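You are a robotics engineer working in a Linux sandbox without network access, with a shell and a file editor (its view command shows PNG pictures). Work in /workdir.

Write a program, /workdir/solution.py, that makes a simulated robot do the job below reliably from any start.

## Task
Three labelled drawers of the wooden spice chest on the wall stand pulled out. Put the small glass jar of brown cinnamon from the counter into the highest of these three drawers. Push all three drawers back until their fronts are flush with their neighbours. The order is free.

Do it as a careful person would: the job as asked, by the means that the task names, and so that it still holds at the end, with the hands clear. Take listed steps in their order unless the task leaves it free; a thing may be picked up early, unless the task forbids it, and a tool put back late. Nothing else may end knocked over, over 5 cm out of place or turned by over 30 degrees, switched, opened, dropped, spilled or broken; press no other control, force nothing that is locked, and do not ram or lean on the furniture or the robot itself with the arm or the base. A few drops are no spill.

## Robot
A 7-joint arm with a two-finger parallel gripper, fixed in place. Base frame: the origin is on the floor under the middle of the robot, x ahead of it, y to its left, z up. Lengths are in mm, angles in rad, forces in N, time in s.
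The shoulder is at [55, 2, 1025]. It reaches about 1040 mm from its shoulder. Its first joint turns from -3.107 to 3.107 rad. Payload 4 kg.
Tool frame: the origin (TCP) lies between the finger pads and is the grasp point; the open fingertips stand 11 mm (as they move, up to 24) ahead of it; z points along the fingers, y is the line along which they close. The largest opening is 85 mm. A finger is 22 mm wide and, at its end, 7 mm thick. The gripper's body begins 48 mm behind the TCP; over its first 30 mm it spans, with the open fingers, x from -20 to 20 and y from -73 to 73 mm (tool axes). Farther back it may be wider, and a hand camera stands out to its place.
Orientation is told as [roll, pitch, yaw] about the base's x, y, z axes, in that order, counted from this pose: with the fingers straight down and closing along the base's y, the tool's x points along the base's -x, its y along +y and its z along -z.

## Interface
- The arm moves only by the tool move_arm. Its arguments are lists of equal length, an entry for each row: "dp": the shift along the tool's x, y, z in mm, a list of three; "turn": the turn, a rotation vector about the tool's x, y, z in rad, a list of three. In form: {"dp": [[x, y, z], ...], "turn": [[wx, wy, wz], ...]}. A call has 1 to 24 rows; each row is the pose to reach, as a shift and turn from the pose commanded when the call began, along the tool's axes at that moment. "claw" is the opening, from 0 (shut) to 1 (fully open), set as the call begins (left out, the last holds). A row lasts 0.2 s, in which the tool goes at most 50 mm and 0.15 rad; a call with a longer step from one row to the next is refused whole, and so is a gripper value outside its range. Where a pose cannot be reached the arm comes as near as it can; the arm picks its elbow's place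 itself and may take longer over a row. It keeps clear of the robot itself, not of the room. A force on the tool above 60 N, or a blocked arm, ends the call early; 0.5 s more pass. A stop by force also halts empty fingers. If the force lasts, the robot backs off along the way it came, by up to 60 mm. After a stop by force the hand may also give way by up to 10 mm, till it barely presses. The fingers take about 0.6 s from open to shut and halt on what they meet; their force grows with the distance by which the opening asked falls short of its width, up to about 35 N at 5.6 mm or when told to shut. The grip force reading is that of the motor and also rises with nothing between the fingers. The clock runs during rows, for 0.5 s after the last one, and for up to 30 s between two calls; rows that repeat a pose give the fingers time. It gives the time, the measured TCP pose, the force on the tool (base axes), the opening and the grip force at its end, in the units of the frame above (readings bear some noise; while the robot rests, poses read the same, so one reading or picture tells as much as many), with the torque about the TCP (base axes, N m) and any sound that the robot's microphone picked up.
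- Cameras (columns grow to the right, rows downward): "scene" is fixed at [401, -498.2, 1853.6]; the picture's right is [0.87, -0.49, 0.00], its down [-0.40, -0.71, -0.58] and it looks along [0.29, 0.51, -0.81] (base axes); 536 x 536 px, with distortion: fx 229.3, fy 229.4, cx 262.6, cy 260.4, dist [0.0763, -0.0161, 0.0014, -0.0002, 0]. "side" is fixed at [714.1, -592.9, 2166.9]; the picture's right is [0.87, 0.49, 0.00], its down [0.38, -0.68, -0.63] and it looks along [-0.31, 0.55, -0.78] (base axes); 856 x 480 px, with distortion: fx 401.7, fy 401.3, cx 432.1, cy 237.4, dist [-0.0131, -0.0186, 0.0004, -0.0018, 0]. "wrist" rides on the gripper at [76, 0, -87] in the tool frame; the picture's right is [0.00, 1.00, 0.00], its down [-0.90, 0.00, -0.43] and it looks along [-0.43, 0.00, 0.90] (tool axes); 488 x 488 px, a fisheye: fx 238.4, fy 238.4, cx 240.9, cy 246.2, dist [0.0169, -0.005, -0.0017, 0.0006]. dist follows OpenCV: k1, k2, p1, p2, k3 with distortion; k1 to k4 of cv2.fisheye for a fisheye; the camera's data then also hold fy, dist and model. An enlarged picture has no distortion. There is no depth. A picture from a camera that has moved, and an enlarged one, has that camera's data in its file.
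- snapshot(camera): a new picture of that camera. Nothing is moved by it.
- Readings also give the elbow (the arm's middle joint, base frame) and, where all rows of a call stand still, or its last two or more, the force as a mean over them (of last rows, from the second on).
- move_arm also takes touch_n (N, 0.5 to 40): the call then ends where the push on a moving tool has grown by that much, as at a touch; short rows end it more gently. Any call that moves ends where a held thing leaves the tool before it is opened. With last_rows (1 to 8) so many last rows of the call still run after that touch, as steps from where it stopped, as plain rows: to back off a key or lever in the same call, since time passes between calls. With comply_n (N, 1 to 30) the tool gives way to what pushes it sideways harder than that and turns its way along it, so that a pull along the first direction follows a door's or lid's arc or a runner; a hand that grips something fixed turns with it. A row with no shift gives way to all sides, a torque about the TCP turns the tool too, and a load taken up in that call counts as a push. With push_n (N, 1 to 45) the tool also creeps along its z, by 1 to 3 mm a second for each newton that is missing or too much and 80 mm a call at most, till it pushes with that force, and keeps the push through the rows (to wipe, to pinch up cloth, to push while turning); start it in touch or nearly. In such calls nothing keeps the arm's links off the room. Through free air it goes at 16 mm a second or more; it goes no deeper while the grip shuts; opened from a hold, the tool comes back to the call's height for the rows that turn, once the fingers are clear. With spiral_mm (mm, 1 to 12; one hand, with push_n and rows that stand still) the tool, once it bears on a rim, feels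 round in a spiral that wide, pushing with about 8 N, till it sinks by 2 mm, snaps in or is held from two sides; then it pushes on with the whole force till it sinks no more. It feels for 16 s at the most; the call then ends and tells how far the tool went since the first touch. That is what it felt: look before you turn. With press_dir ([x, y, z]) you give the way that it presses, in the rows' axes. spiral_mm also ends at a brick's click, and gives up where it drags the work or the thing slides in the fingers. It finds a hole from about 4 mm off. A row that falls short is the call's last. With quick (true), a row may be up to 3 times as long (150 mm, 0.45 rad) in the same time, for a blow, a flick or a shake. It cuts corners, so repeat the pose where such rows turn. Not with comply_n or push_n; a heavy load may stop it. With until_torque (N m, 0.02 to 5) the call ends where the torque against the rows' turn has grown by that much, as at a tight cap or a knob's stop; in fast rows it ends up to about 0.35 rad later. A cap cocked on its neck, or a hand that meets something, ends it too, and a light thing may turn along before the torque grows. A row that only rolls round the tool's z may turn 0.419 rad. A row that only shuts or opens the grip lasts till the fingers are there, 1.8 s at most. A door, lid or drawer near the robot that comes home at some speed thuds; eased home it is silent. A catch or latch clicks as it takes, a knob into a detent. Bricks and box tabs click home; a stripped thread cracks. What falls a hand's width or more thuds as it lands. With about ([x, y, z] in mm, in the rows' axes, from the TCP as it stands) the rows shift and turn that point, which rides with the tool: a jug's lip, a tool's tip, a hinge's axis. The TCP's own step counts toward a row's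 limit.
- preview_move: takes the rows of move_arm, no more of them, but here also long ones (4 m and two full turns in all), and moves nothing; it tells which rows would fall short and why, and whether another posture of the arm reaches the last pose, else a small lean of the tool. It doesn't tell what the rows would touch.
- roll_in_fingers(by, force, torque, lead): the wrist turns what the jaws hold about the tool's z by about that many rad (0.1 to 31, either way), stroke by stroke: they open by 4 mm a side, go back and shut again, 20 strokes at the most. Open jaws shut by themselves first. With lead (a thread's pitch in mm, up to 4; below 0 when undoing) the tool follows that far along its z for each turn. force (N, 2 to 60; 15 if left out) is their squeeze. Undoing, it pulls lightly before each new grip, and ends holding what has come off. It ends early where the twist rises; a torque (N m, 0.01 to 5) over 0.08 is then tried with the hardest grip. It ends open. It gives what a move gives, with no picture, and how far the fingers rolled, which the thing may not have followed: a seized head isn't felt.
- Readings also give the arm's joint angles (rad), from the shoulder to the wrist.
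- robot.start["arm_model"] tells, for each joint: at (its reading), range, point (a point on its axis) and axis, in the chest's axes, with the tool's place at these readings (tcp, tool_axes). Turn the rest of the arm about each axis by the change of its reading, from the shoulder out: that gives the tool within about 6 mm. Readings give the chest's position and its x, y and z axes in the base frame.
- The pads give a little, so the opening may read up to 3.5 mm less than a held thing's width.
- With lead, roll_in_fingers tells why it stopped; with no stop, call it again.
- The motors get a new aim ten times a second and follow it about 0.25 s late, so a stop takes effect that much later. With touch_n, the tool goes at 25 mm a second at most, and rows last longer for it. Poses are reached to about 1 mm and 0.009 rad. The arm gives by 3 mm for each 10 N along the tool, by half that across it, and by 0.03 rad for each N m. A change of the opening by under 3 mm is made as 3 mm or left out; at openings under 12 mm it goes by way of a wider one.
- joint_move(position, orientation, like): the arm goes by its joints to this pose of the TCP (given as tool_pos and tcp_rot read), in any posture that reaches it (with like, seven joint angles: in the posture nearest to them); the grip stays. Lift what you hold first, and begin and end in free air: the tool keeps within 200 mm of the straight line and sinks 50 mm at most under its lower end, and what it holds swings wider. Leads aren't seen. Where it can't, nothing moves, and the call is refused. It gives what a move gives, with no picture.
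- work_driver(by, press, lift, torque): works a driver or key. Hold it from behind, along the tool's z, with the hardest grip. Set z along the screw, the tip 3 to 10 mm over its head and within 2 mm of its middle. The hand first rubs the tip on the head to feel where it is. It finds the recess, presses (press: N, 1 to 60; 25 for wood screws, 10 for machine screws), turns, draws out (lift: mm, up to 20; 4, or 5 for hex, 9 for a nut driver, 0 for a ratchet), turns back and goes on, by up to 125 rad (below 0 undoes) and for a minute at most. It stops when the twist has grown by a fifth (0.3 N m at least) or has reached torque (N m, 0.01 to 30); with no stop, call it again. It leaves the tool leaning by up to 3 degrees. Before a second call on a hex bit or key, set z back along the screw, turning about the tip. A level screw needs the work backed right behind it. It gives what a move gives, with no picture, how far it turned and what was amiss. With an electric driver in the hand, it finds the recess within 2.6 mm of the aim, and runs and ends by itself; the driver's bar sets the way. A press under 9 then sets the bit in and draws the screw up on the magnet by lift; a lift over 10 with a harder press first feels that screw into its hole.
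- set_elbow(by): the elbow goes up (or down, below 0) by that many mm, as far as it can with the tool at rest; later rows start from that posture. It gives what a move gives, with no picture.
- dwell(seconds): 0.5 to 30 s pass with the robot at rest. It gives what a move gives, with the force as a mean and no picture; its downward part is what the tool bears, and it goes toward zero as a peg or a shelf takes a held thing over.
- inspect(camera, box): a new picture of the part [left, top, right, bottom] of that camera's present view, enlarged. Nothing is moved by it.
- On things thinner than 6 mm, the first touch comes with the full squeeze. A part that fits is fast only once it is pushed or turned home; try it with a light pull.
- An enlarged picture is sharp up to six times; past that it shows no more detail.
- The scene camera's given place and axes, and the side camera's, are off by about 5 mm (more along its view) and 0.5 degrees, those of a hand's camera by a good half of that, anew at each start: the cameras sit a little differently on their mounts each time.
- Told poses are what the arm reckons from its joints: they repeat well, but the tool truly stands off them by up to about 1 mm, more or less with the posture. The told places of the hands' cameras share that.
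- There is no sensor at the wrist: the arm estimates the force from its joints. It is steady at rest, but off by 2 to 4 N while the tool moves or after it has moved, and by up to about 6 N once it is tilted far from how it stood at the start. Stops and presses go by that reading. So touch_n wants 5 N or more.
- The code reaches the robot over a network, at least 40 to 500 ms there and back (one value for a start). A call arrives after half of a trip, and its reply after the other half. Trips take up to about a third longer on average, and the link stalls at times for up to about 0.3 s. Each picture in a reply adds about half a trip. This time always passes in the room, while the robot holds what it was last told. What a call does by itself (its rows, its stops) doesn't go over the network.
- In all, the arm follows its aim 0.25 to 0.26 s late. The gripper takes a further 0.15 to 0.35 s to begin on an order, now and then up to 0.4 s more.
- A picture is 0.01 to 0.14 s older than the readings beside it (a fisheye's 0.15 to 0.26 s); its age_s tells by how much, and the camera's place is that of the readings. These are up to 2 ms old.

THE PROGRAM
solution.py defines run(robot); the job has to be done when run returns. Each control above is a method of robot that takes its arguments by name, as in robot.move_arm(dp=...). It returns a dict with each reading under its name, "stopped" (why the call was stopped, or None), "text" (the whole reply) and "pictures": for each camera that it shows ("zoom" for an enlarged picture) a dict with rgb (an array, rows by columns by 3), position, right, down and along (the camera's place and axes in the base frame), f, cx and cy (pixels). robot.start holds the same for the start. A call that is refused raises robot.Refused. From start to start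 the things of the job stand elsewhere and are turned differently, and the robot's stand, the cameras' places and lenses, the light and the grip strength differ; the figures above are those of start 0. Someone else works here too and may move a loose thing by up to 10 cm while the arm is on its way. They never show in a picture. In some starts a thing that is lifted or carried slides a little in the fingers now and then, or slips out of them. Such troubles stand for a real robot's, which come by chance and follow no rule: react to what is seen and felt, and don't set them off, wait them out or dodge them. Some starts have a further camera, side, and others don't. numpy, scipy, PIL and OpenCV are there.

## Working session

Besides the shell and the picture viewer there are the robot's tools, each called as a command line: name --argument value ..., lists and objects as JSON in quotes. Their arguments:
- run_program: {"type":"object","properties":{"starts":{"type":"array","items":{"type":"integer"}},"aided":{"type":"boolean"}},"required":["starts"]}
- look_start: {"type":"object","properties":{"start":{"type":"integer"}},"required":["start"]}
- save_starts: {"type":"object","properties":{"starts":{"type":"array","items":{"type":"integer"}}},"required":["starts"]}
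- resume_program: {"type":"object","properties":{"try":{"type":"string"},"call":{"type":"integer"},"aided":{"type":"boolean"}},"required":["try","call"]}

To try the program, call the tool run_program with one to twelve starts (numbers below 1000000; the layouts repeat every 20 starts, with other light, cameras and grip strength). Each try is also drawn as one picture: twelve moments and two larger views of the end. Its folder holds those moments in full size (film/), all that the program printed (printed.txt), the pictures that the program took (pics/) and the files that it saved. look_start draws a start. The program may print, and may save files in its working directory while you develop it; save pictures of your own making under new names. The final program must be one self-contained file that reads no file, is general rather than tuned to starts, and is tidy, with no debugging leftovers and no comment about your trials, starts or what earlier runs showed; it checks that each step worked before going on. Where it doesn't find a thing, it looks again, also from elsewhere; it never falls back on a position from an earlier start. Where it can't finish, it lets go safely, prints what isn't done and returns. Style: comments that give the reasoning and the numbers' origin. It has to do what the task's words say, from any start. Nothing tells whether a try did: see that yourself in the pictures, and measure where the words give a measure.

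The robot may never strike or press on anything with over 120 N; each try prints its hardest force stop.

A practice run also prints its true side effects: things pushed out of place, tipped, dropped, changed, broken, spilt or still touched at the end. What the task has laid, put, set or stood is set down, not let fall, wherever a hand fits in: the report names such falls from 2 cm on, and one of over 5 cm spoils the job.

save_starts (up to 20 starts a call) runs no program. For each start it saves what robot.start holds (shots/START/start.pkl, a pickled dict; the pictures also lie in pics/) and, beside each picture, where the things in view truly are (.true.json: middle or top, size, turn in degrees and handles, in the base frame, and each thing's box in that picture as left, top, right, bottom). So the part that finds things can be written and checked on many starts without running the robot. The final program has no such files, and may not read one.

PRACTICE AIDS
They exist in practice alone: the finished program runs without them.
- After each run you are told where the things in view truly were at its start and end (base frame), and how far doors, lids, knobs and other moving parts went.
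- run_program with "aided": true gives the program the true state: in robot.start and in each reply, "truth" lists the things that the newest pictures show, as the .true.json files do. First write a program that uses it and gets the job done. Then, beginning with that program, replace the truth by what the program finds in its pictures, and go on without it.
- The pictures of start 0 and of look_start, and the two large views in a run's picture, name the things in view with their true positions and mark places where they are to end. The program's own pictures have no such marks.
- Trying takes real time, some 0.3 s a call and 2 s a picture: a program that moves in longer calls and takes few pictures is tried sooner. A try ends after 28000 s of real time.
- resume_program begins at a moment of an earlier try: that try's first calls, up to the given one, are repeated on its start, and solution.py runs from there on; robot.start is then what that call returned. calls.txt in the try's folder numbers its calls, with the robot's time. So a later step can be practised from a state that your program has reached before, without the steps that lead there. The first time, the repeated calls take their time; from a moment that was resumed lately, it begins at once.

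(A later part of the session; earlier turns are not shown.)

```bash
cd /workdir && sed -n 800,1180p dev/main.py
```

```text
    # -- the chest

    def locate_chest(self):
        move = self.move
        pictures = {name: picture for name, picture in self.robot.start['pictures'].items()
                    if name != 'wrist'}
        for _ in range(3):
            centres, radii = move.arm.balls(move.q, move.hand())
            pose = find_chest([View(picture) for picture in pictures.values()], centres[0], radii)
            if pose is not None:
                break
            # The arm may hide it. The way back toward the shoulder is the one known to be free.
            move.shift(-level(self.bearing(move.pos)) * 60, touch_n=15)
            pictures = {name: self.robot.snapshot(camera=name)['pictures'][name] for name in pictures}
        else:
            raise Trouble('did not find the spice chest')
        self.chest = Chest(pose)
        # A hand among the open drawers leaves along them, the one way that cannot catch on any.
        centres, radii = move.arm.balls(move.q, move.hand())
        gap = (self.chest.room()(centres) - radii)[0, len(LINK_BALLS):].min()
        if gap < 10:
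            move.shift(-self.chest.inward * min(15 - gap, 120))
        move.grip(0)

    def survey(self):
        """Find the three open drawers, the highest first. Looks from two sides give their depth."""
        chest, places = self.chest, []
        for yaw in (-25, 25, 0, -45, 45):
            places.append(self.look_at_chest(yaw, places))
            if (len(chest.out) == 3 and all(chest.seen[drawer] >= 2 for drawer in chest.out)
                    and sum(chest.seen.values()) >= 16):
                chest.surveyed = True
                return sorted(chest.out, key=lambda drawer: drawer[1])
        raise Trouble('did not make out three open drawers')

    def is_flush(self, drawer):
        return self.chest.seen[drawer] > 0 and self.chest.out[drawer] < FLUSH

    def shut(self, drawer):
        """Push a drawer home, harder each time that it stays out; a drawer may take up to 40 N."""
        for force in (12, 25, 40):
            self.push(drawer, force)
            if not self.chest.seen[drawer]:
                self.look_at_chest(0)
            if self.is_flush(drawer):
                return
        raise Trouble('a drawer does not go home')

    def push(self, drawer, force):
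        """Push the knob with the shut fingertips, as nearly along the runner as the arm allows."""
        chest, move = self.chest, self.move

        def on_knob(R, out):
            """The pose in which the foremost corner of the tips (22 by 14 mm) meets the knob."""
            sideways = R[:, 1] @ chest.inward
            corner = [11, 7 * np.sign(sideways) * (abs(sideways) > 0.1), 24]
            return chest.place(knob(drawer, out - KNOB_FACE)) - R @ corner, R

        move.grip(0)
        options = [(2 * abs(yaw) + 1.5 * (np.pi / 2 - tilt),
                    [on_knob(aim(chest.pose[3] + yaw, tilt), out)
                     for out in np.linspace(chest.out[drawer] + 40, 0, 5)])
                   for yaw, tilt in grid([0, 15, -15, 30, -30], [82, 70, 58, 45]).reshape(-1, 2) * DEG]
        poses = move.go_to_best(options, chest.room(), 10, hand_balls(0, tips=False),
                                chest.room(without=drawer))
        if not poses:
            raise Trouble('cannot reach the knob of a drawer')
        R = poses[0][1]
        chest.add_look(self.picture())
        move.line([on_knob(R, chest.out[drawer] + 25)])
        # The last stretch is slow, and the drawer's own stop ends it: it aims past home by the
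        # doubt in the chest's place and by the arm's give of 0.3 mm a newton.
        if move.line([on_knob(R, 6)], 5, touch_n=min(force + 10, 40)):
            move.line([on_knob(R, -6 - 0.3 * force)], 0.7, touch_n=force)
        chest.out[drawer] = max((on_knob(R, 0)[0] - move.pos) @ chest.inward, 0)
        move.shift(-chest.inward * 60)
        chest.touched(drawer)
        chest.add_look(self.picture())

    def check_fronts(self):
        """Measure the three drawers against the others once more, which leaves the hand well clear."""
        places = []
        for yaw in (0, -30, 30):
            for drawer in self.chest.out:
                self.chest.touched(drawer)
            places.append(self.look_at_chest(yaw, places))
            if all(map(self.is_flush, self.chest.out)):
                return
            for drawer in self.chest.out:
                if self.chest.seen[drawer] and not self.is_flush(drawer):
                    self.shut(drawer)
        raise Trouble('could not see all three fronts flush')

    # -- the jar

    def bring_jar(self, drawer):
        for _ in range(8):
            try:
                if self.pick_up():
                    return self.stand_in(drawer)
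            except Slipped:
                self.move.shift(UP * 30)
        raise Trouble('could not keep hold of the jar')

    def jar_candidates(self):
        """Where the jar may be: its last place, then any gold seen in a sweep over the counter."""
        chest = self.chest
        if self.jar_place is not None:
            yield self.jar_place
        height = LID_HEIGHT - chest.pose[2]
        plane = chest.place(grid(np.arange(-1200, 0, 4), np.arange(-1150, -450, 4), [height])[:, :, 0])
        for along, over in ((-500, 160), (-280, 160), (-720, 160), (-500, 320), (-500, 40), (-900, 200)):
            target = chest.place([along, COUNTER_EDGE - over, height])
            if not self.go_to_look(target, self.bearing(target), 0, (20, 5, 35, 50), (370, 310, 430)):
                continue
            view = self.true_view()
            # Only what shows against the counter top counts: the rug has yellow in it too.
            behind = plane + (plane - view.position) * JAR_HEIGHT / (view.position[2] - LID_HEIGHT)
            yield from find_gold(view, plane, chest.local(behind)[..., 1] < COUNTER_EDGE)[:3]

    def see_jar(self, near):
        """The lid's middle, if the jar stands within sight of the hand; it may have been moved."""
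        found = find_lid(self.true_view(), near, UP, 150, (0.86, 1.16))
        return None if found is None else found[0]

    def go_over(self, lid):
        """Hover over a place on the counter in a posture from which the hand can come down on it."""
        options = []
        for yaw in np.arange(-90, 91, 15) * DEG:
            R = aim(self.bearing(lid) + yaw, GRIP_TILT)
            alike = sum(abs(R[:, 1] @ other[:, 1]) > np.cos(40 * DEG) for other in self.blocked)
            options.append((abs(yaw) + 6 * alike,
                            [(lid + UP * (height - GRIP_DEPTH), R) for height in (200, 130, 60, 0)]))
        return self.move.go_to_best(options, self.chest.room(), -15, hand_balls(OPEN),
                                    self.chest.room(clutter=10))

    def find_jar(self):
        """Hover over the jar, having seen its lid from above, where it does not glare."""
        for guess in self.jar_candidates():
            for _ in range(6):
                lid = self.see_jar(guess) if self.go_over(guess) else None
                if lid is not None and np.linalg.norm(lid - guess) < 35:
                    self.jar_place = lid
                    return
                # Once it has been seen standing, it may since have slipped and fallen over.
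                guess = self.set_upright(guess) if lid is None and self.jar_place is not None else lid
                if guess is None:
                    break
        raise Trouble('did not find the jar on the counter')

    def see_fallen(self, near, reach):
        """Foot and lid of the jar if it lies on its side near a place, or None."""
        view = self.true_view()
        if find_lid(view, np.r_[near[:2], LID_HEIGHT], UP, reach, (0.86, 1.16)):
            return None  # it stands, which from aside looks much the same
        steps = np.arange(-reach, reach, 2)
        points = grid(near[0] + steps, near[1] + steps, [FALLEN_HEIGHT])[:, :, 0]
        return find_fallen(view, points, self.chest.local(points)[..., 1] < COUNTER_EDGE)

    def way_down(self, point, R):
        """Poses down to a point over the counter. The high ones draw in, to stay within reach."""
        inward = -level(self.bearing(point))
        return [(point + UP * rise + inward * back, R) for rise, back in ((210, 110), (140, 55), (70, 0), (0, 0))]

    def ways_up(self, foot, lid):
        """Options to take the fallen jar lengthwise, turn it, and put it down again.

        Taken at 45 degrees from the lid's end, it is upright after half a roll of the hand. Where
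        the hand cannot come from that end, it lays the jar down with the lid toward the robot,
        for a second grip. The hand keeps to the side of the counter's edge, where nothing stands.
        """
        chest = self.chest
        along, to_edge = unit(lid - foot), level(chest.pose[3] + np.pi / 2)
        # 52 mm from the foot the palm clears the lid; 4 mm over the axis the tips clear the counter.
        grip = foot + along * 52 + UP * 4
        # Its old place is known to be free; the one nearest to the robot leaves more reach.
        nearest = chest.place([chest.local(self.move.arm.shoulder)[0], COUNTER_EDGE - 45, 0])
        options = []
        for from_lid, tilt, (extra, place) in product((0, 1), (GRIP_TILT, 30 * DEG, 10 * DEG),
                                                      ((0, self.jar_place), (3, nearest))):
            R = aim(np.arctan2(along[1], along[0]) + from_lid * np.pi, tilt)
            turns = [(26 + 12 * turn_z(angle) @ along @ level(self.bearing(place)), UP * angle, grip[2])
                     for angle in np.arange(-180, 181, 20) * DEG]
            if from_lid and tilt == GRIP_TILT:
                turns += [(0, R[:, 2] * angle, COUNTER_HEIGHT + 52) for angle in (np.pi, -np.pi)]
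            for cost, turn, height in turns:
                turned = Rot.from_rotvec(np.linspace(0 * turn, turn, 7)).as_matrix() @ R
                take, put = self.way_down(grip, R), self.way_down(np.r_[place[:2], height], turned[-1])
                carry = zip(np.linspace(take[1][0], put[1][0], 7), turned)
                cost += extra + 60 * max(R[:, 2] @ to_edge, 0) + 12 * sum(
                    R[:, 2] @ other[:, 2] > 0.99 for other in self.blocked)
                options.append((cost, [*take, take[2], *carry, *put[2:], *put[2::-1]]))
        return options

    def set_upright(self, near):
        """Take a step toward standing up a jar that has fallen over; give where it is then, or None."""
        chest, move = self.chest, self.move
        target = np.r_[near[:2], FALLEN_HEIGHT]
        if not self.go_to_look(target, self.bearing(target), 0, (10, 20, 35, 50), (370, 310, 430)):
            return None
        ends = self.see_fallen(target, 220)
        if ends is None or not self.go_over(np.r_[ends.mean(0)[:2], LID_HEIGHT]):
            return None
        ends = self.see_fallen(ends.mean(0), 120)  # from straight above, this is good to 3 mm
        poses = ends is not None and move.go_to_best(self.ways_up(*ends), chest.room(), -25,
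                                                     hand_balls(OPEN), chest.room(clutter=10))
        if not poses:
            return None
        take, carry, (down, R), leave = poses[:4], poses[4:-4], poses[-4], poses[-3:]
        done = move.line(take[1:], 5, touch_n=8)
        if done:
            move.grip(0)
            done = move.opening > JAR_RADIUS + LID_RADIUS and move.line(carry)
        if done and not move.line([(down + UP * 15, R)], 5, touch_n=12):
            move.line([*carry[::-1], take[-1]])  # something is in the way: back to where it lay
            done = False
        if done:
            move.line([(down - UP * 6, R)], 2, touch_n=8)
        else:
            self.blocked.append(take[0][1])
        move.grip(OPEN)
        place = np.r_[move.pos[:2], LID_HEIGHT]
        move.line(leave if done else take[2::-1])
        return place

    def rise(self):
        self.move.shift(UP * (LID_HEIGHT + 182 - self.move.pos[2]))

    def come_down(self):
        """Lower the open fingers round the jar, looking at each stop. False if that fails.

        The tips are level with the lid when the TCP is 43 mm over its place. A step to the side
        could then tip the jar over, so if it has been moved the hand starts afresh instead.
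        """
        move = self.move
        move.line([(np.r_[self.jar_place[:2], move.pos[2]], move.axes)])
        for height in (120, 85, 58, 30, 0):
            guard = {'touch_n': 8} if height < 85 else {}
            free = move.line([(self.jar_place + UP * (height - GRIP_DEPTH), move.axes)], **guard)
            lid = self.see_jar(self.jar_place)
            if lid is None:
                return False
            moved, self.jar_place = np.linalg.norm(lid - self.jar_place), lid
            if moved > 7:
                return False
            if not free:
                self.blocked.append(move.axes)
                return False
        return move.line([(self.jar_place - UP * GRIP_DEPTH, move.axes)])

    def lid_in_hand(self):
        """How far over the TCP the lid of the held jar is, by its size in the picture; or None."""
        move, view = self.move, self.true_view()
        axis = move.axes @ JAR_AXIS
        found = find_lid(view, move.pos + axis * GRIP_DEPTH, axis, 55, (0.68, 1.15))
        if found is None:
            return None
        centre, size = found
        return (view.position + (centre - view.position) / size - move.pos) @ axis

    def slide(self):
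        """How far the jar has slid down in the fingers since they shut."""
        for _ in range(3):
            height = self.lid_in_hand()
            if height is not None:
                return self.lid_at_grip - height
            self.move.rest()
        # Unseen, the opening still tells whether the pads are on the glass or up on the lid.
        return 0 if self.move.opening > JAR_RADIUS + LID_RADIUS else GRIP_DEPTH

    def pick_up(self):
        """Grip the jar and lift it over the clutter, watching it. False if it has to be taken anew."""
        move = self.move
        move.grip(OPEN)
        self.find_jar()
        if self.come_down():
            move.grip(0)
            self.lid_at_grip = self.lid_in_hand()
            # The pads give up to 3.5 mm on the glass; the lid alone would read narrower still.
            move.holding = self.lid_at_grip is not None and -5 < move.opening - 2 * JAR_RADIUS < 4
            if move.holding:
                for _ in range(3):
                    move.shift(UP * 67, 12)
                    if self.slide() > 6:  # the pads are about to leave the glass
                        self.lower_onto(COUNTER_HEIGHT)
                        break
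                else:
                    return True
            move.grip(OPEN)
        self.rise()
        return False

    def lower_onto(self, surface):
        """Lower the jar till a surface at that height bears it. False if it is held up above it."""
        move = self.move
        for force in (7, 10, 13):  # the force reading drifts by 2 to 4 N in a move
            above = move.pos[2] - HANG - self.slide() - surface
            if above < 5 and force > 7:
                return True
            if above < 20 or move.shift(-UP * (above - 10), 5, touch_n=force):
                move.shift(-UP * (min(above, 10) + 8), 2, touch_n=force)
        return move.pos[2] - HANG - self.slide() - surface < 10

    def ways_in(self, drawer):
        """Options to stand the jar in the middle of the drawer and draw the hand out again.

        Where the robot stands near the chest, its arm fits between the drawer and its own mast
        only if the hand comes in leaning and swung aside, and straightens as it sinks.
        """
        chest = self.chest
        # 66 mm behind the front, the hand's underside clears the front and its camera the case.
        foot = chest.place(knob(drawer, chest.out[drawer]) + [FRONT_INNER + 66, 0, DRAWER_FLOOR])
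        options = []
        for yaw, swing, lean, far in product(np.array([0, 7, -7, 14, -14]) * DEG, np.array([0, 20, -20]) * DEG,
                                             np.array([0, 10, 20]) * DEG, (40, 110)):
            poses = []
            # The foot passes 27 mm over the front, which is 93 mm high, in case the jar slides.
            for back, rise, share in ((far, 120, 1), (far * 0.7, 120, 1), (far * 0.4, 118, 1),
                                      (12, 112, 1), (8, 75, 0.7), (3, 40, 0.3), (0, 22, 0), (0, 0, 0)):
                R = aim(chest.pose[3] + yaw + swing * share, GRIP_TILT + lean * share)
                poses.append((foot - chest.inward * back + UP * rise + R @ JAR_AXIS * HANG, R))
            down = poses[-1][0]
            poses += [(down - R[:, 2] * 45 + UP * 10, R),
                      (down - R[:, 2] * 75 + UP * 10 - chest.inward * 50, R)]
            options.append((4 * abs(yaw) + abs(swing) + 2 * lean, poses))
        return foot, options

    def stand_in(self, drawer):
        chest, move = self.chest, self.move
        foot, options = self.ways_in(drawer)
        poses = move.go_to_best(options, chest.room(), -2, hand_balls(2 * JAR_RADIUS),
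                                chest.room(hollow=drawer))
        if not poses:
            raise Trouble('found no way into the drawer')
        slide = max(self.slide(), 0)
        way = [(pos + R @ JAR_AXIS * slide, R) for pos, R in poses[:7]]
        move.line(way[:4], 12)
        try:
            move.line(way[4:], 5, touch_n=10)
            if not self.lower_onto(foot[2]):
                move.line(way[::-1], 12)
                raise Trouble('the jar does not go down into the drawer')
        except Slipped:
            pass  # it was over the drawer already; the look below tells where it is
        move.grip(2 * JAR_RADIUS + 18)  # as wide as the drawer's sides allow
        higher = UP * max(move.pos[2] - poses[7][0][2], 0)
        move.line([(pos + higher, R) for pos, R in poses[8:]], 12)
        for _ in range(3):
            if find_lid(self.true_view(), foot + UP * JAR_HEIGHT, UP, 75, (0.88, 1.25)):
                return
            move.shift(UP * 20)
        raise Trouble('did not see the jar standing in the drawer')

    def let_go(self):
        """Stand a held jar back where it came from; rather keep it than let it fall."""
        move = self.move
        try:
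            if move.holding and self.go_over(self.jar_place) and self.lower_onto(COUNTER_HEIGHT):
                move.grip(OPEN)
                self.rise()
        except (Trouble, Slipped, self.robot.Refused):
            print('The jar could not be stood back on the counter.')


def run(robot):
    job = Job(robot)
    try:
        job.work()
    except (Trouble, robot.Refused) as trouble:
        job.let_go()
        print(f'Stopped: {trouble}. Not done: {"; ".join(job.to_do)}.')
    else:
        print('The jar stands in the highest drawer, and the three drawers are flush.')
```

```bash
cd /workdir && cat dev/wrap.py dev/fault.py dev/summ2.py; python dev/summ2.py 021 | cut -c1-900 | head -60
```

```text
# ======== development wrapper
import pickle, time, traceback, functools
np.set_printoptions(precision=1, suppress=True, linewidth=220)
_L = []; _REC = []; _T = {}
def _log(*a): _L.append(' '.join(str(x) for x in a))
def _trace(cls, name, show=lambda self, a, r: r):
    f = getattr(cls, name)
    @functools.wraps(f)
    def g(self, *a, **k):
        t = time.process_time()
        r = f(self, *a, **k)
        _log(name, show(self, a, r), f'[{time.process_time() - t:.1f}]')
        return r
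    setattr(cls, name, g)
def _chest(self, a, r):
    s = f'pose {self.pose[:3]} {self.pose[3] / DEG:.1f} mount {self.mount} out {({d: round(float(o), 1) for d, o in self.out.items()})} seen {list(self.seen.values())}'
    if 'o' in _T: s += f' ERR {(self.pose[:3] - _T["o"]) @ turn_z(self.pose[3])}'
    return s
_trace(Chest, 'add_look', _chest)
_trace(Job, 'locate_chest', lambda s, a, r: _chest(s.chest, a, r))
_trace(Mover, 'route', lambda s, a, r: (None if r is None else len(r), round(float(np.linalg.norm(a[0] - s.q)), 1)))
_trace(Mover, 'travel')
_trace(Mover, 'go_to_best', lambda s, a, r: r and (r[0][1][:, 2], round(float(s.gap(a[1])))))
for _n in ('see_jar', 'lid_in_hand', 'come_down', 'pick_up', 'lower_onto', 'stand_in', 'push', 'survey', 'set_upright'): _trace(Job, _n)
_trace(Job, 'see_fallen', lambda s, a, r: (None if r is None else r[:, :2].round().tolist(), round(getattr(find_fallen, 'best', 0), 2)))
class _Robot:
    def __init__(self, r): self.r = r; self.start = r.start; self.Refused = r.Refused; self.note(r.start)
    def note(self, rep):
        for o in rep.get('truth', []):
            if o['name'] == 'cinnamon drawer':
                _T.setdefault('o', np.array(o['handles'][0]) - unit(np.array(o['axis'])) * o['now']); _T['d'] = o['now']
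            if o['name'] == 'cinnamon jar': _T['j'] = (o['centre'], o['tilt'])
    def __getattr__(self, n):
        def f(**k):
            try: rep = getattr(self.r, n)(**k)
            except self.Refused as e: _log('  REFUSED', n, e); raise
            self.note(rep)
            if n == 'snapshot':
                _REC.append(dict(pic=rep['pictures'][k['camera']], line=len(_L), truth=rep.get('truth')))
                _log('  snap', len(_REC) - 1, _T.get('j', ''), _T.get('d', ''))
            else:
                _log('  ', n, rep['time'], np.array(rep['tool_pos']), 'F', np.array(rep['contact_force']), 'w', rep['grip_width'], (rep['stopped'] or '')[:90], rep.get('heard', ''), 'q', np.round(rep['joint angles'], 2).tolist(), ('OFF' if np.abs(np.array(k['like']) - rep['joint angles']).max() > 0.2 else 'like', np.round(k['like'], 2).tolist()) if 'like' in k else '')
            return rep
        return f
_run = run
def run(robot):
    try: _run(_Robot(robot))
    except Exception: print(traceback.format_exc()[-900:])
    finally:
        open('log.txt', 'w').write('\n'.join(_L)); pickle.dump(_REC, open('pics.pkl', 'wb'))


# ======== development: let the jar go once, to exercise the recovery
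_run2 = run
def run(robot):
    state = {'done': False}
    real_shift = Mover.shift
    def shift(self, by, step=20, **how):
        r = real_shift(self, by, step, **how)
        if self.holding and not state['done'] and by[2] > 60:
            state['done'] = True
            if r:
                _log('FAULT'); print('released on purpose')
                self.robot.move_arm(dp=[[0, 0, 0]], turn=[[0, 0, 0]], claw=0.7)
                self.note(self.robot.move_arm(dp=[[0, 0, 0]], turn=[[0, 0, 0]], claw=0))
        return r
    Mover.shift = shift
    robot.start['pictures'].pop('side', None)
    _run2(robot)
import sys, glob, re
for d in sorted(glob.glob(f'runs/{sys.argv[1]}_*'), key=lambda x: int(x.split('start')[1])):
    L = open(glob.glob(f'{d}/**/log.txt', recursive=True)[0]).read().split('\n')
    k = next((i for i, l in enumerate(L) if l.startswith('FAULT') or 'left the tool' in l), None)
    out = []
    for i, l in enumerate(L[k:] if k else []):
        if l.startswith('see_fallen'): out.append(re.search(r'\(\[.*\], \d+\)', L[k + i - 1]).group(0).replace('.0', '') + '=' + l[11:].split(' [')[0 if 'None' in l else slice(0, 2)].__str__().replace('.0', '').replace("'", '') if '(' in L[k + i - 1] else l)
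        elif l.startswith(('set_upright', 'pick_up', 'come_down False')): out.append(l.rsplit(' [', 1)[0])
        elif 'REFUSED' in l: out.append('REF')
        elif 'stopped' in l and 'FAULT' not in l and not any('pick_up True' in x for x in out): out.append('stop@' + l.split(']')[0].split()[-1])
    print(d[5:], ' | '.join(out))
021_start41 come_down False | pick_up False | pick_up True
021_start42 ([530, -312, 891], 90)=[([[503, -342],, 563, -283]], np.float32(0.24))] | ([530, -312, 891], 90)=[([[501, -344],, 561, -285]], np.float32(0.22))] | stop@917.6 | set_upright [ 481.1 -358.2  951. ] | stop@1060.8 | ([409, -378, 891], 90)=[([[449, -373],, 367, -390]], np.float32(0.22))] | ([409, -378, 891], 90)=[([[449, -371],, 367, -388]], np.float32(0.22))] | stop@905.3 | set_upright [ 397.3 -382.2  951. ] | ([409, -378, 891], 90)=[([[452, -373],, 370, -391]], np.float32(0.21))] | ([409, -378, 891], 90)=[([[448, -371],, 366, -389]], np.float32(0.22))] | stop@905.1 | set_upright [ 397.5 -382.3  951. ] | ([409, -378, 891], 90)=[([[451, -372],, 368, -389]], np.float32(0.21))] | ([409, -378, 891], 90)=[([[449, -372],, 366, -389]], np.float32(0.22))] | stop@902.6 | set_upright [ 397.6 -382.   951. ] | ([409, -378, 891], 90)=[([[451, -371],, 369, -389]], np.float32(0.21))] | ([409, -
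021_start44 ([156, -735, 892], 90)=[([[145, -706],, 179, -783]], np.float32(0.18))] | ([156, -735, 892], 90)=[([[139, -698],, 173, -775]], np.float32(0.22))] | stop@905.4 | set_upright [ 159.2 -747.2  951. ] | ([160, -733, 891], 90)=[([[148, -699],, 182, -776]], np.float32(0.22))] | ([160, -733, 891], 90)=[([[146, -697],, 180, -774]], np.float32(0.22))] | stop@912.4 | set_upright [ 166.4 -747.5  951. ] | ([160, -733, 891], 90)=[([[145, -700],, 183, -775]], np.float32(0.22))] | ([160, -733, 891], 90)=[([[147, -695],, 181, -772]], np.float32(0.23))] | stop@905.7 | set_upright [ 168.4 -745.   951. ] | ([160, -733, 891], 90)=[([[143, -702],, 181, -776]], np.float32(0.21))] | ([160, -733, 891], 90)=[([[143, -698],, 181, -772]], np.float32(0.23))] | stop@911.8 | set_upright [ 166.5 -748.7  951. ] | ([160, -733, 891], 90)=[([[149, -698],, 184, -775]], np.float32(0.24))] | ([160, -733, 891], 90)
021_start46 stop@1066.8 | ([663, -384, 891], 90)=[([[639, -416],, 689, -348]], np.float32(0.25))] | ([663, -384, 891], 90)=[([[636, -415],, 688, -350]], np.float32(0.21))] | set_upright None | ([663, -384, 891], 90)=[([[638, -417],, 684, -347]], np.float32(0.22))] | ([663, -384, 891], 90)=[([[637, -415],, 689, -350]], np.float32(0.21))] | set_upright None | ([663, -384, 891], 90)=[([[625, -408],, 682, -345]], np.float32(0.2))] | ([663, -384, 891], 90)=[([[637, -415],, 690, -350]], np.float32(0.21))] | set_upright None | ([663, -384, 891], 90)=[([[637, -416],, 683, -346]], np.float32(0.22))] | ([663, -384, 891], 90)=[([[636, -416],, 688, -351]], np.float32(0.21))] | set_upright None | ([663, -384, 891], 90)=[([[637, -418],, 682, -347]], np.float32(0.21))] | ([663, -384, 891], 90)=[([[637, -415],, 690, -350]], np.float32(0.21))] | set_upright None | ([663, -384, 891], 90)=[([[638, -416],,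 
021_start47 ([702, -174, 891], 90)=[([[700, -136],, 700, -220]], np.float32(0.19))] | ([702, -174, 891], 90)=[([[696, -134],, 705, -218]], np.float32(0.23))] | stop@896.9 | set_upright [ 431.  -372.1  951. ] | ([439, -381, 891], 90)=[([[471, -414],, 411, -354]], np.float32(0.12))] | ([439, -381, 891], 90)=[([[467, -410],, 407, -350]], np.float32(0.18))] | stop@921.1 | set_upright [ 702.5 -104.1  951. ] | pick_up True
021_start49 ([-12, -714, 891], 90)=[([[13, -685],, -36, -752]], np.float32(0.22))] | ([-12, -714, 891], 90)=[([[15, -681],, -34, -748]], np.float32(0.23))] | stop@897.5 | set_upright [  59.5 -466.4  951. ] | ([60, -476, 891], 90)=[([[66, -518],, 61, -434]], np.float32(0.2))] | ([60, -476, 891], 90)=[([[68, -518],, 59, -435]], np.float32(0.2))] | stop@896.6 | set_upright [  57.  -678.6  951. ] | ([54, -688, 891], 90)=[([[46, -731],, 68, -650]], np.float32(0.19))] | ([54, -688, 891], 90)=[([[46, -725],, 68, -644]], np.float32(0.16))] | stop@923.9 | set_upright [  56.2 -678.6  951. ] | pick_up True
021_start53 ([854, -71, 24], 90)=(None, 0.11) | set_upright None
021_start58 ([117, -661, 891], 90)=[([[155, -658],, 71, -658]], np.float32(0.25))] | ([117, -661, 891], 90)=[([[156, -651],, 74, -669]], np.float32(0.19))] | stop@965. | set_upright [ 104.5 -661.4  951. ] | ([112, -664, 891], 90)=[([[152, -659],, 68, -659]], np.float32(0.21))] | ([112, -664, 891], 90)=[([[152, -655],, 69, -672]], np.float32(0.19))] | stop@896.5 | set_upright [ 181.1 -619.5  951. ] | ([181, -631, 891], 90)=[([[181, -678],, 181, -594]], np.float32(0.13))] | ([181, -631, 891], 90)=[([[179, -672],, 179, -588]], np.float32(0.19))] | stop@920.6 | set_upright [ 181.4 -619.6  951. ] | pick_up True
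```

```bash
cd /workdir && ls runs/021_start42 runs/021_start42/* | head -40; f=$(find runs/021_start42 -name log.txt); grep -n -B3 -A4 "stopped" $f | cut -c1-260 | sed -n 30,140p
```

```text
runs/021_start42/calls.txt
runs/021_start42/film.png
runs/021_start42/log.txt
runs/021_start42/pics.pkl
runs/021_start42/printed.txt
runs/021_start42/solution.py

runs/021_start42:
calls.txt
film
film.png
log.txt
pics
pics.pkl
printed.txt
solution.py

runs/021_start42/film:
00_0s.png
01_50s.png
02_91s.png
03_149s.png
04_211s.png
05_334s.png
06_469s.png
07_687s.png
08_811s.png
09_998s.png
10_1173s.png
11_1398s.png

runs/021_start42/pics:
000_scene.json
000_scene.png
000_side.json
000_side.png
000_wrist.json
000_wrist.png
011_wrist.json
011_wrist.png
180-lid_in_hand 17.568075384646352 [0.0]
181:   move_arm 232.2 [ 475.3 -361.1 1060.8] F [ 0.2 -2.7 -0.9] w 8.4 stopped in row 6: the held thing left the tool; the commanded pose is now the measured one thud q [-0.41, 0.24, 0.03, 1.84, -2.22, -0.67, 1.71] 
182-   move_arm 233.4 [ 474.9 -361.1 1090.5] F [-2.  -2.2 -0.7] w 0.0   q [-0.43, 0.21, 0.0, 1.78, -2.29, -0.74, 1.82] 
183-   move_arm 235.2 [ 474.9 -361.  1090.5] F [-2.1 -2.1 -0.6] w 76.4   q [-0.43, 0.21, 0.0, 1.78, -2.29, -0.74, 1.82] 
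184-route (1, 0.2) [0.0]
185-   joint_move 236.7 [ 476.3 -361.7 1133.1] F [-0.8 -1.  -0.8] w 76.4   q [-0.44, 0.18, -0.02, 1.67, -2.38, -0.84, 1.94] ('like', [-0.42, 0.18, 0.0, 1.67, -2.39, -0.85, 1.94])
--
211-go_to_best (array([ 0.7,  0.1, -0.7]), 67) [2.0]
212-   move_arm 269.2 [ 374.2 -353.9 1011.8] F [-1.  -0.5  0.5] w 76.4   q [-1.32, 0.38, 0.02, 1.81, -0.91, 1.13, 2.03] 
213-   move_arm 274.8 [ 398.  -381.2  910.1] F [ 0.1 -0.5  0.6] w 76.4   q [-1.31, 0.61, -0.03, 1.83, -1.02, 0.95, 2.23] 
214:   move_arm 276.3 [ 397.3 -382.4  905.3] F [-0.5 -0.8  2.2] w 76.4 stopped in row 3: the force on the tool changed by as much as was asked; the commanded pos  q [-1.33, 0.63, -0.05, 1.83, -1.01, 0.94, 2.23] 
215-   move_arm 277.3 [ 397.3 -382.2  905.3] F [-0.4 -1.   2.2] w 76.4   q [-1.33, 0.63, -0.05, 1.83, -1.01, 0.94, 2.23] 
216-   move_arm 280.9 [ 324.9 -297.  1105.4] F [-0.7 -0.4  0. ] w 76.4   q [-1.4, 0.12, 0.04, 1.83, -0.81, 1.34, 1.9] 
217-set_upright [ 397.3 -382.2  951. ] [3.5]
218-route (1, 3.1) [0.0]
--
247-go_to_best (array([ 0.7,  0.1, -0.7]), 66) [2.1]
248-   move_arm 322.2 [ 373.8 -355.6 1012.7] F [-1.9  0.6  0.3] w 76.4   q [-1.34, 0.38, -0.01, 1.81, -0.9, 1.12, 2.03] 
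249-   move_arm 327.8 [ 397.5 -382.   910.1] F [-1.  -1.7 -0.8] w 76.4   q [-1.32, 0.61, -0.05, 1.82, -1.01, 0.94, 2.22] 
250:   move_arm 329.4 [ 397.4 -382.4  905.1] F [-2.3 -1.5  0.5] w 76.4 stopped in row 3: the force on the tool changed by as much as was asked; the commanded pos  q [-1.32, 0.63, -0.05, 1.82, -1.01, 0.94, 2.22] 
251-   move_arm 330.4 [ 397.5 -382.3  905.1] F [-2.1 -1.4  0. ] w 76.4   q [-1.32, 0.62, -0.05, 1.83, -1.01, 0.94, 2.23] 
252-   move_arm 334.0 [ 323.7 -298.9 1105.5] F [-2.6 -0.7 -0.6] w 76.4   q [-1.4, 0.13, 0.04, 1.83, -0.82, 1.34, 1.9] 
253-set_upright [ 397.5 -382.3  951. ] [3.6]
254-route (1, 3.1) [0.0]
--
283-go_to_best (array([ 0.5,  0.1, -0.9]), 64) [1.9]
284-   move_arm 375.4 [ 373.7 -356.  1013. ] F [-0.3 -0.2 -0.5] w 76.4   q [-0.49, 0.46, 1.0, 1.72, -0.94, 1.36, 1.97] 
285-   move_arm 381.0 [ 398.1 -382.1  909.5] F [-0.9  0.   1.6] w 76.4   q [-0.58, 0.68, 0.91, 1.77, -1.14, 1.25, 2.16] 
286:   move_arm 382.7 [ 397.6 -382.   902.6] F [-0.6  0.   2.1] w 76.4 stopped in row 3: the force on the tool changed by as much as was asked; the commanded pos  q [-0.58, 0.69, 0.89, 1.77, -1.15, 1.25, 2.17] 
287-   move_arm 383.7 [ 397.6 -382.   902.7] F [-0.3  0.   1.8] w 76.4   q [-0.58, 0.69, 0.89, 1.77, -1.15, 1.25, 2.17] 
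288-   move_arm 387.3 [ 325.8 -299.3 1106.1] F [-1.7 -0.3 -2.1] w 76.4   q [-0.3, 0.15, 1.1, 1.71, -0.66, 1.42, 1.73] 
289-set_upright [ 397.6 -382.   951. ] [3.3]
290-route (3, 2.4) [0.5]
--
315-go_to_best (array([ 0.2,  0. , -1. ]), 63) [1.9]
316-   move_arm 418.8 [ 372.9 -354.6 1012.3] F [-0.1  0.2  1.4] w 76.4   q [1.44, -0.58, 1.98, 1.56, 0.43, 1.23, 0.73] 
317-   move_arm 424.4 [ 398.  -382.2  910.2] F [-1.1 -1.2  0.9] w 76.4   q [1.57, -0.76, 2.13, 1.61, 0.57, 1.03, 0.66] 
318:   move_arm 426.1 [ 397.2 -381.6  901.5] F [-0.6 -1.   4. ] w 76.4 stopped in row 3: the force on the tool changed by as much as was asked; the commanded pos  q [1.57, -0.78, 2.13, 1.62, 0.58, 1.01, 0.66] 
319-   move_arm 427.1 [ 397.2 -381.6  901.6] F [-0.8 -1.   3.6] w 76.4   q [1.57, -0.77, 2.13, 1.62, 0.58, 1.01, 0.66] 
320-   move_arm 430.8 [ 325.5 -298.8 1106. ] F [-0.8 -2.4 -0.1] w 76.4   q [1.13, -0.35, 1.75, 1.55, 0.22, 1.41, 0.84] 
321-set_upright [ 397.2 -381.6  951. ] [3.3]
322-route (1, 2.0) [0.0]
--
347-go_to_best (array([-0.2, -0. , -1. ]), 63) [2.4]
348-   move_arm 462.9 [ 373.2 -354.8 1012.7] F [0.2 0.3 0.2] w 76.4   q [-0.38, 0.53, 0.64, 1.35, -0.15, 1.42, -1.95] 
349-   move_arm 468.6 [ 397.8 -381.5  909.6] F [-0.4  0.1  1.5] w 76.4   q [-0.42, 0.71, 0.6, 1.4, -0.23, 1.22, -1.92] 
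350:   move_arm 470.2 [ 397.8 -381.5  903.6] F [-0.9 -0.2  3.2] w 76.4 stopped in row 3: the force on the tool changed by as much as was asked; the commanded pos  q [-0.43, 0.72, 0.6, 1.4, -0.24, 1.21, -1.92] 
351-   move_arm 471.3 [ 397.8 -381.5  903.6] F [-0.8  0.   3. ] w 76.4   q [-0.43, 0.72, 0.6, 1.4, -0.24, 1.2, -1.92] 
352-   move_arm 474.9 [ 323.3 -298.8 1105.9] F [ 0.5 -1.3  0.3] w 76.4   q [-0.25, 0.3, 0.7, 1.38, -0.03, 1.59, -2.0] 
353-set_upright [ 397.8 -381.5  951. ] [3.8]
354-route (1, 1.2) [0.0]
--
379-go_to_best (array([ 0.7,  0.1, -0.7]), 2) [2.0]
380-   move_arm 505.0 [ 371.5 -353.7 1013.2] F [-1.8  1.5 -1.7] w 76.4   q [1.05, -1.34, 1.15, 1.84, 0.95, 1.16, 0.37] 
381-   move_arm 510.6 [ 396.2 -382.2  909.8] F [-0.5  1.   0.1] w 76.4   q [1.1, -1.51, 1.34, 1.86, 1.14, 1.04, 0.42] 
382:   move_arm 512.3 [ 395.9 -381.4  903.7] F [-2.5  0.3  1.1] w 76.4 stopped in row 3: the force on the tool changed by as much as was asked; the commanded pos  q [1.1, -1.52, 1.35, 1.86, 1.14, 1.04, 0.43] 
383-   move_arm 513.3 [ 395.8 -381.4  903.8] F [-2.1  0.6  0.1] w 76.4   q [1.1, -1.52, 1.35, 1.86, 1.14, 1.04, 0.43] 
384-   move_arm 516.9 [ 323.7 -298.2 1105.9] F [-1.  -0.5 -0.7] w 76.4   q [0.92, -1.19, 0.94, 1.84, 0.74, 1.27, 0.3] 
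385-set_upright [ 395.8 -381.4  951. ] [3.4]
386-route (1, 1.2) [0.0]
--
418-go_to_best (array([ 0.5,  0.1, -0.9]), 45) [2.1]
419-   move_arm 554.0 [ 372.7 -355.3 1012.2] F [-3.5  0.5  0.3] w 76.4   q [1.13, -0.98, 1.44, 1.7, 0.69, 1.17, 0.58] 
420-   move_arm 559.6 [ 397.6 -383.4  909.9] F [-1.6  0.4  0.4] w 76.4   q [1.22, -1.13, 1.63, 1.74, 0.86, 0.99, 0.58] 
421:   move_arm 561.4 [ 397.9 -382.9  901. ] F [-1.9  0.6  1.4] w 76.4 stopped in row 3: the force on the tool changed by as much as was asked; the commanded pos  q [1.22, -1.14, 1.64, 1.75, 0.87, 0.97, 0.58] 
422-   move_arm 562.4 [ 397.8 -383.   900.9] F [-1.7  0.6  1.1] w 76.4   q [1.22, -1.14, 1.64, 1.75, 0.87, 0.97, 0.58] 
423-   move_arm 566.0 [ 324.7 -299.5 1105.8] F [-0.7 -2.2  0.6] w 76.4   q [0.92, -0.85, 1.18, 1.7, 0.52, 1.31, 0.56] 
424-set_upright [ 397.8 -383.   951. ] [3.6]
425-route (1, 2.1) [0.0]
--
450-go_to_best (array([ 0.2,  0. , -1. ]), 63) [1.9]
451-   move_arm 596.3 [ 371.8 -353.2 1012. ] F [-1.2 -1.   0.6] w 76.4   q [1.38, -0.71, 1.76, 1.56, 0.6, 1.31, 0.56] 
452-   move_arm 602.0 [ 396.4 -381.7  910.5] F [ 0.7 -0.5  2.1] w 76.4   q [1.5, -0.88, 1.91, 1.61, 0.77, 1.13, 0.51] 
453:   move_arm 603.7 [ 395.4 -381.1  901.4] F [ 0.3 -0.5  2.1] w 76.4 stopped in row 3: the force on the tool changed by as much as was asked; the commanded pos  q [1.5, -0.89, 1.92, 1.63, 0.78, 1.12, 0.5] 
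454-   move_arm 604.7 [ 395.4 -381.1  901.4] F [ 0.3 -0.5  2. ] w 76.4   q [1.5, -0.89, 1.92, 1.63, 0.78, 1.12, 0.5] 
455-   move_arm 608.3 [ 323.6 -297.2 1105.2] F [ 0.  -0.9 -0.6] w 76.4   q [1.11, -0.54, 1.48, 1.56, 0.44, 1.47, 0.6] 
456-set_upright [ 395.4 -381.1  951. ] [3.4]
457-route (1, 2.0) [0.0]
--
480-go_to_best (array([-0.2, -0. , -1. ]), 63) [2.0]
481-   move_arm 636.3 [ 372.9 -353.4 1012.5] F [ 0.  -1.6  1. ] w 76.4   q [-0.38, 0.53, 0.64, 1.35, -0.15, 1.43, -1.95] 
482-   move_arm 641.9 [ 398.3 -381.2  909.4] F [-0.2 -1.3  1.2] w 76.4   q [-0.43, 0.71, 0.6, 1.39, -0.24, 1.22, -1.92] 
483:   move_arm 643.6 [ 397.8 -381.   903.5] F [ 0.  -0.1  1.5] w 76.4 stopped in row 3: the force on the tool changed by as much as was asked; the commanded pos  q [-0.43, 0.71, 0.6, 1.41, -0.24, 1.2, -1.91] 
484-   move_arm 644.6 [ 397.7 -381.   903.6] F [0.2 0.  1.3] w 76.4   q [-0.42, 0.71, 0.6, 1.41, -0.24, 1.2, -1.91] 
485-   move_arm 648.2 [ 324.7 -298.2 1105.5] F [-0.7 -2.9 -0.5] w 76.4   q [-0.25, 0.3, 0.7, 1.38, -0.04, 1.6, -2.0] 
486-set_upright [ 397.7 -381.   951. ] [3.5]
487-route (1, 1.3) [0.0]
--
511-go_to_best (array([-0.5, -0.1, -0.9]), 65) [2.1]
512-   move_arm 675.3 [ 374.1 -353.5 1012.1] F [-1.5 -1.9 -1. ] w 76.4   q [-0.37, 0.69, 0.49, 1.16, 0.13, 1.65, -2.14] 
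513-   move_arm 680.9 [ 397.8 -381.4  910.8] F [-0.4 -1.3 -0.8] w 76.4   q [-0.4, 0.87, 0.48, 1.16, 0.07, 1.48, -2.18] 
514:   move_arm 682.4 [ 398.  -381.9  905.6] F [-0.3 -0.5  1.8] w 76.4 stopped in row 3: the force on the tool changed by as much as was asked; the commanded pos  q [-0.4, 0.88, 0.48, 1.16, 0.07, 1.47, -2.17] 
515-   move_arm 683.5 [ 398.  -381.9  905.7] F [-0.5 -0.4  1.5] w 76.4   q [-0.4, 0.88, 0.48, 1.16, 0.07, 1.47, -2.17] 
516-   move_arm 687.1 [ 324.8 -297.9 1105.2] F [ 0.6 -0.5 -0.6] w 76.4   q [-0.24, 0.47, 0.56, 1.24, 0.2, 1.78, -2.13] 
517-set_upright [ 398.  -381.9  951. ] [3.6]
518-route (1, 1.3) [0.0]
--
543-go_to_best (array([ 0.7,  0.1, -0.7]), 2) [2.1]
544-   move_arm 718.2 [ 371.7 -355.2 1012.6] F [-1.2 -1.4  1.2] w 76.4   q [1.05, -1.35, 1.15, 1.84, 0.96, 1.16, 0.37] 
545-   move_arm 723.9 [ 395.8 -381.5  910. ] F [-0.6 -0.3  0.5] w 76.4   q [1.1, -1.5, 1.33, 1.86, 1.14, 1.05, 0.42] 
546:   move_arm 725.5 [ 396.3 -382.8  903.6] F [-1.1 -0.3  1.2] w 76.4 stopped in row 3: the force on the tool changed by as much as was asked; the commanded pos  q [1.1, -1.52, 1.34, 1.85, 1.14, 1.04, 0.43] 
547-   move_arm 726.5 [ 396.2 -382.8  903.7] F [-0.9 -0.5  0.2] w 76.4   q [1.1, -1.52, 1.35, 1.86, 1.15, 1.04, 0.43] 
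548-   move_arm 730.1 [ 323.4 -298.8 1105. ] F [-1.9  0.5 -1.3] w 76.4   q [0.92, -1.2, 0.94, 1.84, 0.74, 1.27, 0.31] 
549-set_upright [ 396.2 -382.8  951. ] [3.6]
550-route (1, 1.2) [0.0]
--
575-go_to_best (array([ 0.2,  0. , -1. ]), 62) [2.0]
576-   move_arm 760.1 [ 371.7 -353.2 1012.3] F [-1.9 -0.6  0.3] w 76.4   q [1.38, -0.71, 1.75, 1.57, 0.61, 1.31, 0.56] 
577-   move_arm 765.8 [ 396.4 -381.   910.5] F [-1.8 -2.2 -0.2] w 76.4   q [1.5, -0.88, 1.9, 1.61, 0.77, 1.14, 0.5] 
578:   move_arm 767.4 [ 397.1 -380.5  901.6] F [-2.8 -0.9  2.6] w 76.4 stopped in row 3: the force on the tool changed by as much as was asked; the commanded pos  q [1.5, -0.89, 1.91, 1.63, 0.79, 1.11, 0.48] 
579-   move_arm 768.4 [ 396.8 -380.5  901.6] F [-3.2 -1.1  2.5] w 76.4   q [1.5, -0.89, 1.91, 1.63, 0.79, 1.11, 0.48] 
```

```bash
cd /workdir && f=$(find runs/021_start44 -name log.txt); k=$(grep -n FAULT $f | cut -d: -f1); tail -n +$k $f | grep -v joint_move | grep -v "^travel\|^route" | cut -c1-230 | head -90
```

```text
FAULT
   move_arm 108.3 [  34.5 -708.4 1000.7] F [ 1.7  0.3 -1.4] w 59.8   q [-1.61, 0.55, 0.0, 1.56, -0.06, 0.24, 0.06] 
   move_arm 110.0 [  34.5 -708.3 1000.1] F [ 1.6  0.3 -1.4] w 0.0   q [-1.61, 0.55, 0.0, 1.57, -0.06, 0.24, 0.06] 
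   move_arm 111.3 [  34.4 -708.3 1030.7] F [ 1.   0.5 -1.5] w 0.0   q [-1.6, 0.52, 0.01, 1.52, -0.06, 0.32, 0.06] 
   move_arm 112.9 [  34.3 -708.4 1030.2] F [ 1.   0.6 -1.4] w 76.3   q [-1.61, 0.52, 0.01, 1.52, -0.06, 0.32, 0.06] 
go_to_best (array([-0. , -0.7, -0.7]), 81) [0.4]
  snap 14 ([156.0, -735.0, 892.0], 90) 120.0
see_jar None [0.0]
go_to_best (array([-0. , -0.3, -0.9]), 89) [0.2]
  snap 15 ([156.0, -735.0, 892.0], 90) 120.0
see_fallen ([[145.0, -706.0], [179.0, -783.0]], np.float32(0.18)) [0.7]
go_to_best (array([ 0.1, -0.7, -0.7]), 73) [0.1]
  snap 16 ([156.0, -735.0, 892.0], 90) 120.0
see_fallen ([[139.0, -698.0], [173.0, -775.0]], np.float32(0.22)) [0.4]
go_to_best (array([ 0.2, -0.5, -0.9]), 64) [1.4]
   move_arm 136.9 [ 156.1 -708.7 1012.1] F [-1.9  0.7 -0.5] w 76.3   q [-1.51, 0.67, 0.01, 1.13, -0.25, 0.86, 0.49] 
   move_arm 142.6 [ 159.8 -746.8  913.5] F [ 1.2 -1.6  5. ] w 76.3   q [-1.52, 0.85, -0.0, 1.11, -0.28, 0.71, 0.52] 
   move_arm 144.4 [ 159.  -747.2  905.4] F [1.5 0.4 2.7] w 76.3 stopped in row 3: the force on the tool changed by as much as was asked; the commanded pos  q [-1.52, 0.86, -0.01, 1.13, -0.28, 0.67, 0.53] 
   move_arm 145.4 [ 159.2 -747.2  905.6] F [1.3 0.3 2.4] w 76.3   q [-1.52, 0.86, -0.01, 1.13, -0.28, 0.67, 0.53] 
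   move_arm 149.2 [ 146.1 -636.2 1105.5] F [ 0.9 -1.2 -1.1] w 76.3   q [-1.5, 0.45, 0.04, 1.22, -0.24, 0.99, 0.46] 
set_upright [ 159.2 -747.2  951. ] [2.8]
go_to_best (array([-0.3, -0.7, -0.7]), 62) [0.1]
  snap 17 ([160.0, -733.0, 891.0], 90) 120.0
see_jar None [0.1]
go_to_best (array([ 0. , -0.3, -0.9]), 83) [0.2]
  snap 18 ([160.0, -733.0, 891.0], 90) 120.0
see_fallen ([[148.0, -699.0], [182.0, -776.0]], np.float32(0.22)) [0.7]
go_to_best (array([-0.3, -0.7, -0.7]), 64) [0.1]
  snap 19 ([160.0, -733.0, 891.0], 90) 120.0
see_fallen ([[146.0, -697.0], [180.0, -774.0]], np.float32(0.22)) [0.4]
go_to_best (array([ 0.3, -0.6, -0.7]), 67) [1.5]
   move_arm 179.4 [ 162.2 -707.7 1011.9] F [0.8 2.2 2.2] w 76.3   q [-1.83, 0.63, -0.48, 1.46, -0.02, 0.36, 0.41] 
   move_arm 185.1 [ 167.3 -745.8  914. ] F [ 0.2 -2.3  3.5] w 76.3   q [-1.78, 0.83, -0.43, 1.43, 0.02, 0.19, 0.44] 
   move_arm 186.7 [ 166.4 -747.4  912.4] F [-0.5  0.1  0.4] w 76.3 stopped in row 3: the force on the tool changed by as much as was asked; the commanded pos  q [-1.78, 0.84, -0.44, 1.43, 0.01, 0.18, 0.44] 
   move_arm 187.7 [ 166.4 -747.5  912.6] F [-0.5  0.3  0. ] w 76.3   q [-1.78, 0.84, -0.44, 1.43, 0.01, 0.18, 0.44] 
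   move_arm 191.2 [ 151.2 -635.3 1105.4] F [0.4 1.6 0.7] w 76.3   q [-1.95, 0.39, -0.55, 1.54, -0.11, 0.52, 0.43] 
set_upright [ 166.4 -747.5  951. ] [2.9]
go_to_best (array([-0.3, -0.7, -0.7]), 63) [0.1]
  snap 20 ([160.0, -733.0, 891.0], 90) 120.0
see_jar None [0.1]
go_to_best (array([ 0. , -0.3, -0.9]), 82) [0.2]
  snap 21 ([160.0, -733.0, 891.0], 90) 120.0
see_fallen ([[145.0, -700.0], [183.0, -775.0]], np.float32(0.22)) [0.7]
go_to_best (array([-0.3, -0.7, -0.7]), 66) [0.1]
  snap 22 ([160.0, -733.0, 891.0], 90) 120.0
see_fallen ([[147.0, -695.0], [181.0, -772.0]], np.float32(0.23)) [0.4]
go_to_best (array([ 0.2, -0.5, -0.9]), 65) [1.4]
   move_arm 221.9 [ 163.4 -706.4 1012.1] F [1.3 1.3 0.9] w 76.3   q [-1.5, 0.67, 0.01, 1.14, -0.24, 0.86, 0.46] 
   move_arm 227.6 [ 169.  -743.5  910.7] F [-0.3  0.1  1.5] w 76.3   q [-1.5, 0.84, -0.01, 1.14, -0.26, 0.67, 0.51] 
   move_arm 229.4 [ 168.4 -744.9  905.7] F [-2.7  1.5  0.1] w 76.3 stopped in row 3: the force on the tool changed by as much as was asked; the commanded pos  q [-1.51, 0.86, -0.02, 1.13, -0.27, 0.68, 0.52] 
   move_arm 230.4 [ 168.4 -745.   905.9] F [-2.7  1.6 -0.2] w 76.3   q [-1.51, 0.86, -0.02, 1.13, -0.27, 0.67, 0.52] 
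   move_arm 234.1 [ 153.1 -632.5 1105.2] F [0.  1.5 0. ] w 76.3   q [-1.5, 0.44, 0.03, 1.24, -0.23, 0.98, 0.45] 
set_upright [ 168.4 -745.   951. ] [2.8]
go_to_best (array([-0.3, -0.7, -0.7]), 62) [0.1]
  snap 23 ([160.0, -733.0, 891.0], 90) 120.0
see_jar None [0.0]
go_to_best (array([ 0. , -0.3, -0.9]), 84) [0.2]
  snap 24 ([160.0, -733.0, 891.0], 90) 120.0
see_fallen ([[143.0, -702.0], [181.0, -776.0]], np.float32(0.21)) [0.7]
go_to_best (array([-0.3, -0.7, -0.7]), 64) [0.1]
  snap 25 ([160.0, -733.0, 891.0], 90) 120.0
see_fallen ([[143.0, -698.0], [181.0, -772.0]], np.float32(0.23)) [0.4]
go_to_best (array([ 0.3, -0.6, -0.7]), 67) [1.3]
   move_arm 264.3 [ 161.3 -707.8 1012.7] F [-0.2  1.8  2. ] w 76.3   q [-1.85, 0.64, -0.48, 1.45, -0.11, 0.39, 0.55] 
   move_arm 270.0 [ 167.9 -745.6  914.9] F [ 0.9 -1.4  6.8] w 76.3   q [-1.82, 0.85, -0.47, 1.41, -0.09, 0.23, 0.59] 
   move_arm 271.6 [ 167.  -748.9  911.8] F [1.  1.  2.1] w 76.3 stopped in row 3: the force on the tool changed by as much as was asked; the commanded pos  q [-1.82, 0.86, -0.47, 1.41, -0.08, 0.21, 0.6] 
   move_arm 272.7 [ 166.5 -748.7  912.6] F [1.3 1.3 2.1] w 76.3   q [-1.82, 0.86, -0.47, 1.41, -0.08, 0.21, 0.6] 
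   move_arm 276.2 [ 151.4 -635.1 1105.7] F [-1.   0.8  1.8] w 76.3   q [-1.97, 0.4, -0.55, 1.53, -0.19, 0.55, 0.56] 
set_upright [ 166.5 -748.7  951. ] [2.7]
go_to_best (array([-0.3, -0.7, -0.7]), 62) [0.1]
  snap 26 ([160.0, -733.0, 891.0], 90) 120.0
see_jar None [0.1]
go_to_best (array([ 0. , -0.3, -0.9]), 83) [0.2]
  snap 27 ([160.0, -733.0, 891.0], 90) 120.0
see_fallen ([[149.0, -698.0], [184.0, -775.0]], np.float32(0.24)) [0.7]
go_to_best (array([-0.3, -0.7, -0.7]), 65) [0.1]
  snap 28 ([160.0, -733.0, 891.0], 90) 120.0
see_fallen ([[147.0, -696.0], [182.0, -773.0]], np.float32(0.25)) [0.4]
go_to_best (array([ 0.2, -0.5, -0.9]), 64) [1.3]
   move_arm 306.6 [ 163.5 -707.7 1012.6] F [0.4 0.4 0.3] w 76.3   q [-1.5, 0.67, 0.01, 1.14, -0.24, 0.84, 0.46] 
   move_arm 312.3 [ 169.1 -743.9  909.4] F [-0.7  1.2  1.7] w 76.3   q [-1.51, 0.85, -0.02, 1.13, -0.26, 0.68, 0.51] 
   move_arm 313.8 [ 168.  -744.2  896.7] F [-0.3 -0.5  2.6] w 76.3   q [-1.5, 0.86, -0.01, 1.14, -0.26, 0.66, 0.51] 
   move_arm 315.7 [ 168.1 -744.1  896.9] F [-1.4 -0.3  1.3] w 49.7   q [-1.5, 0.87, -0.01, 1.14, -0.26, 0.66, 0.52] 
   move_arm 321.4 [ 119.7 -575.  1035.7] F [-0.1  1.  -0.3] w 49.7   q [-1.92, 0.61, -0.33, 1.21, -0.34, 1.25, 1.46] 
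   move_arm 327.0 [  61.8 -448.3  994.2] F [-0.9  3.  -0.7] w 49.7   q [-1.98, 0.79, -0.55, 1.09, 0.04, 1.77, 2.43] 
   move_arm 328.2 [  61.  -471.3  966. ] F [-0.4  3.1 -2. ] w 49.7   q [-1.95, 0.85, -0.53, 1.04, 0.07, 1.74, 2.44] 
   move_arm 331.5 [  61.4 -470.2  910.7] F [ 0.6  1.8 -0.8] w 49.7   q [-1.96, 0.91, -0.52, 1.13, 0.08, 1.61, 2.46] 
   move_arm 334.6 [  61.2 -470.2  897.1] F [-1.   1.   1.4] w 49.7 stopped in row 11: the force on the tool changed by as much as was asked; the commanded po  q [-1.96, 0.92, -0.52, 1.15, 0.09, 1.58, 2.46] 
   move_arm 336.0 [  61.1 -470.2  897.1] F [-0.8  1.   1.5] w 76.3   q [-1.96, 0.92, -0.52, 1.15, 0.09, 1.58, 2.46] 
   move_arm 339.7 [  60.3 -361.4 1106.4] F [-1.3  1.8  0. ] w 76.3   q [-2.08, 0.51, -0.58, 1.2, -0.06, 1.92, 2.44] 
```

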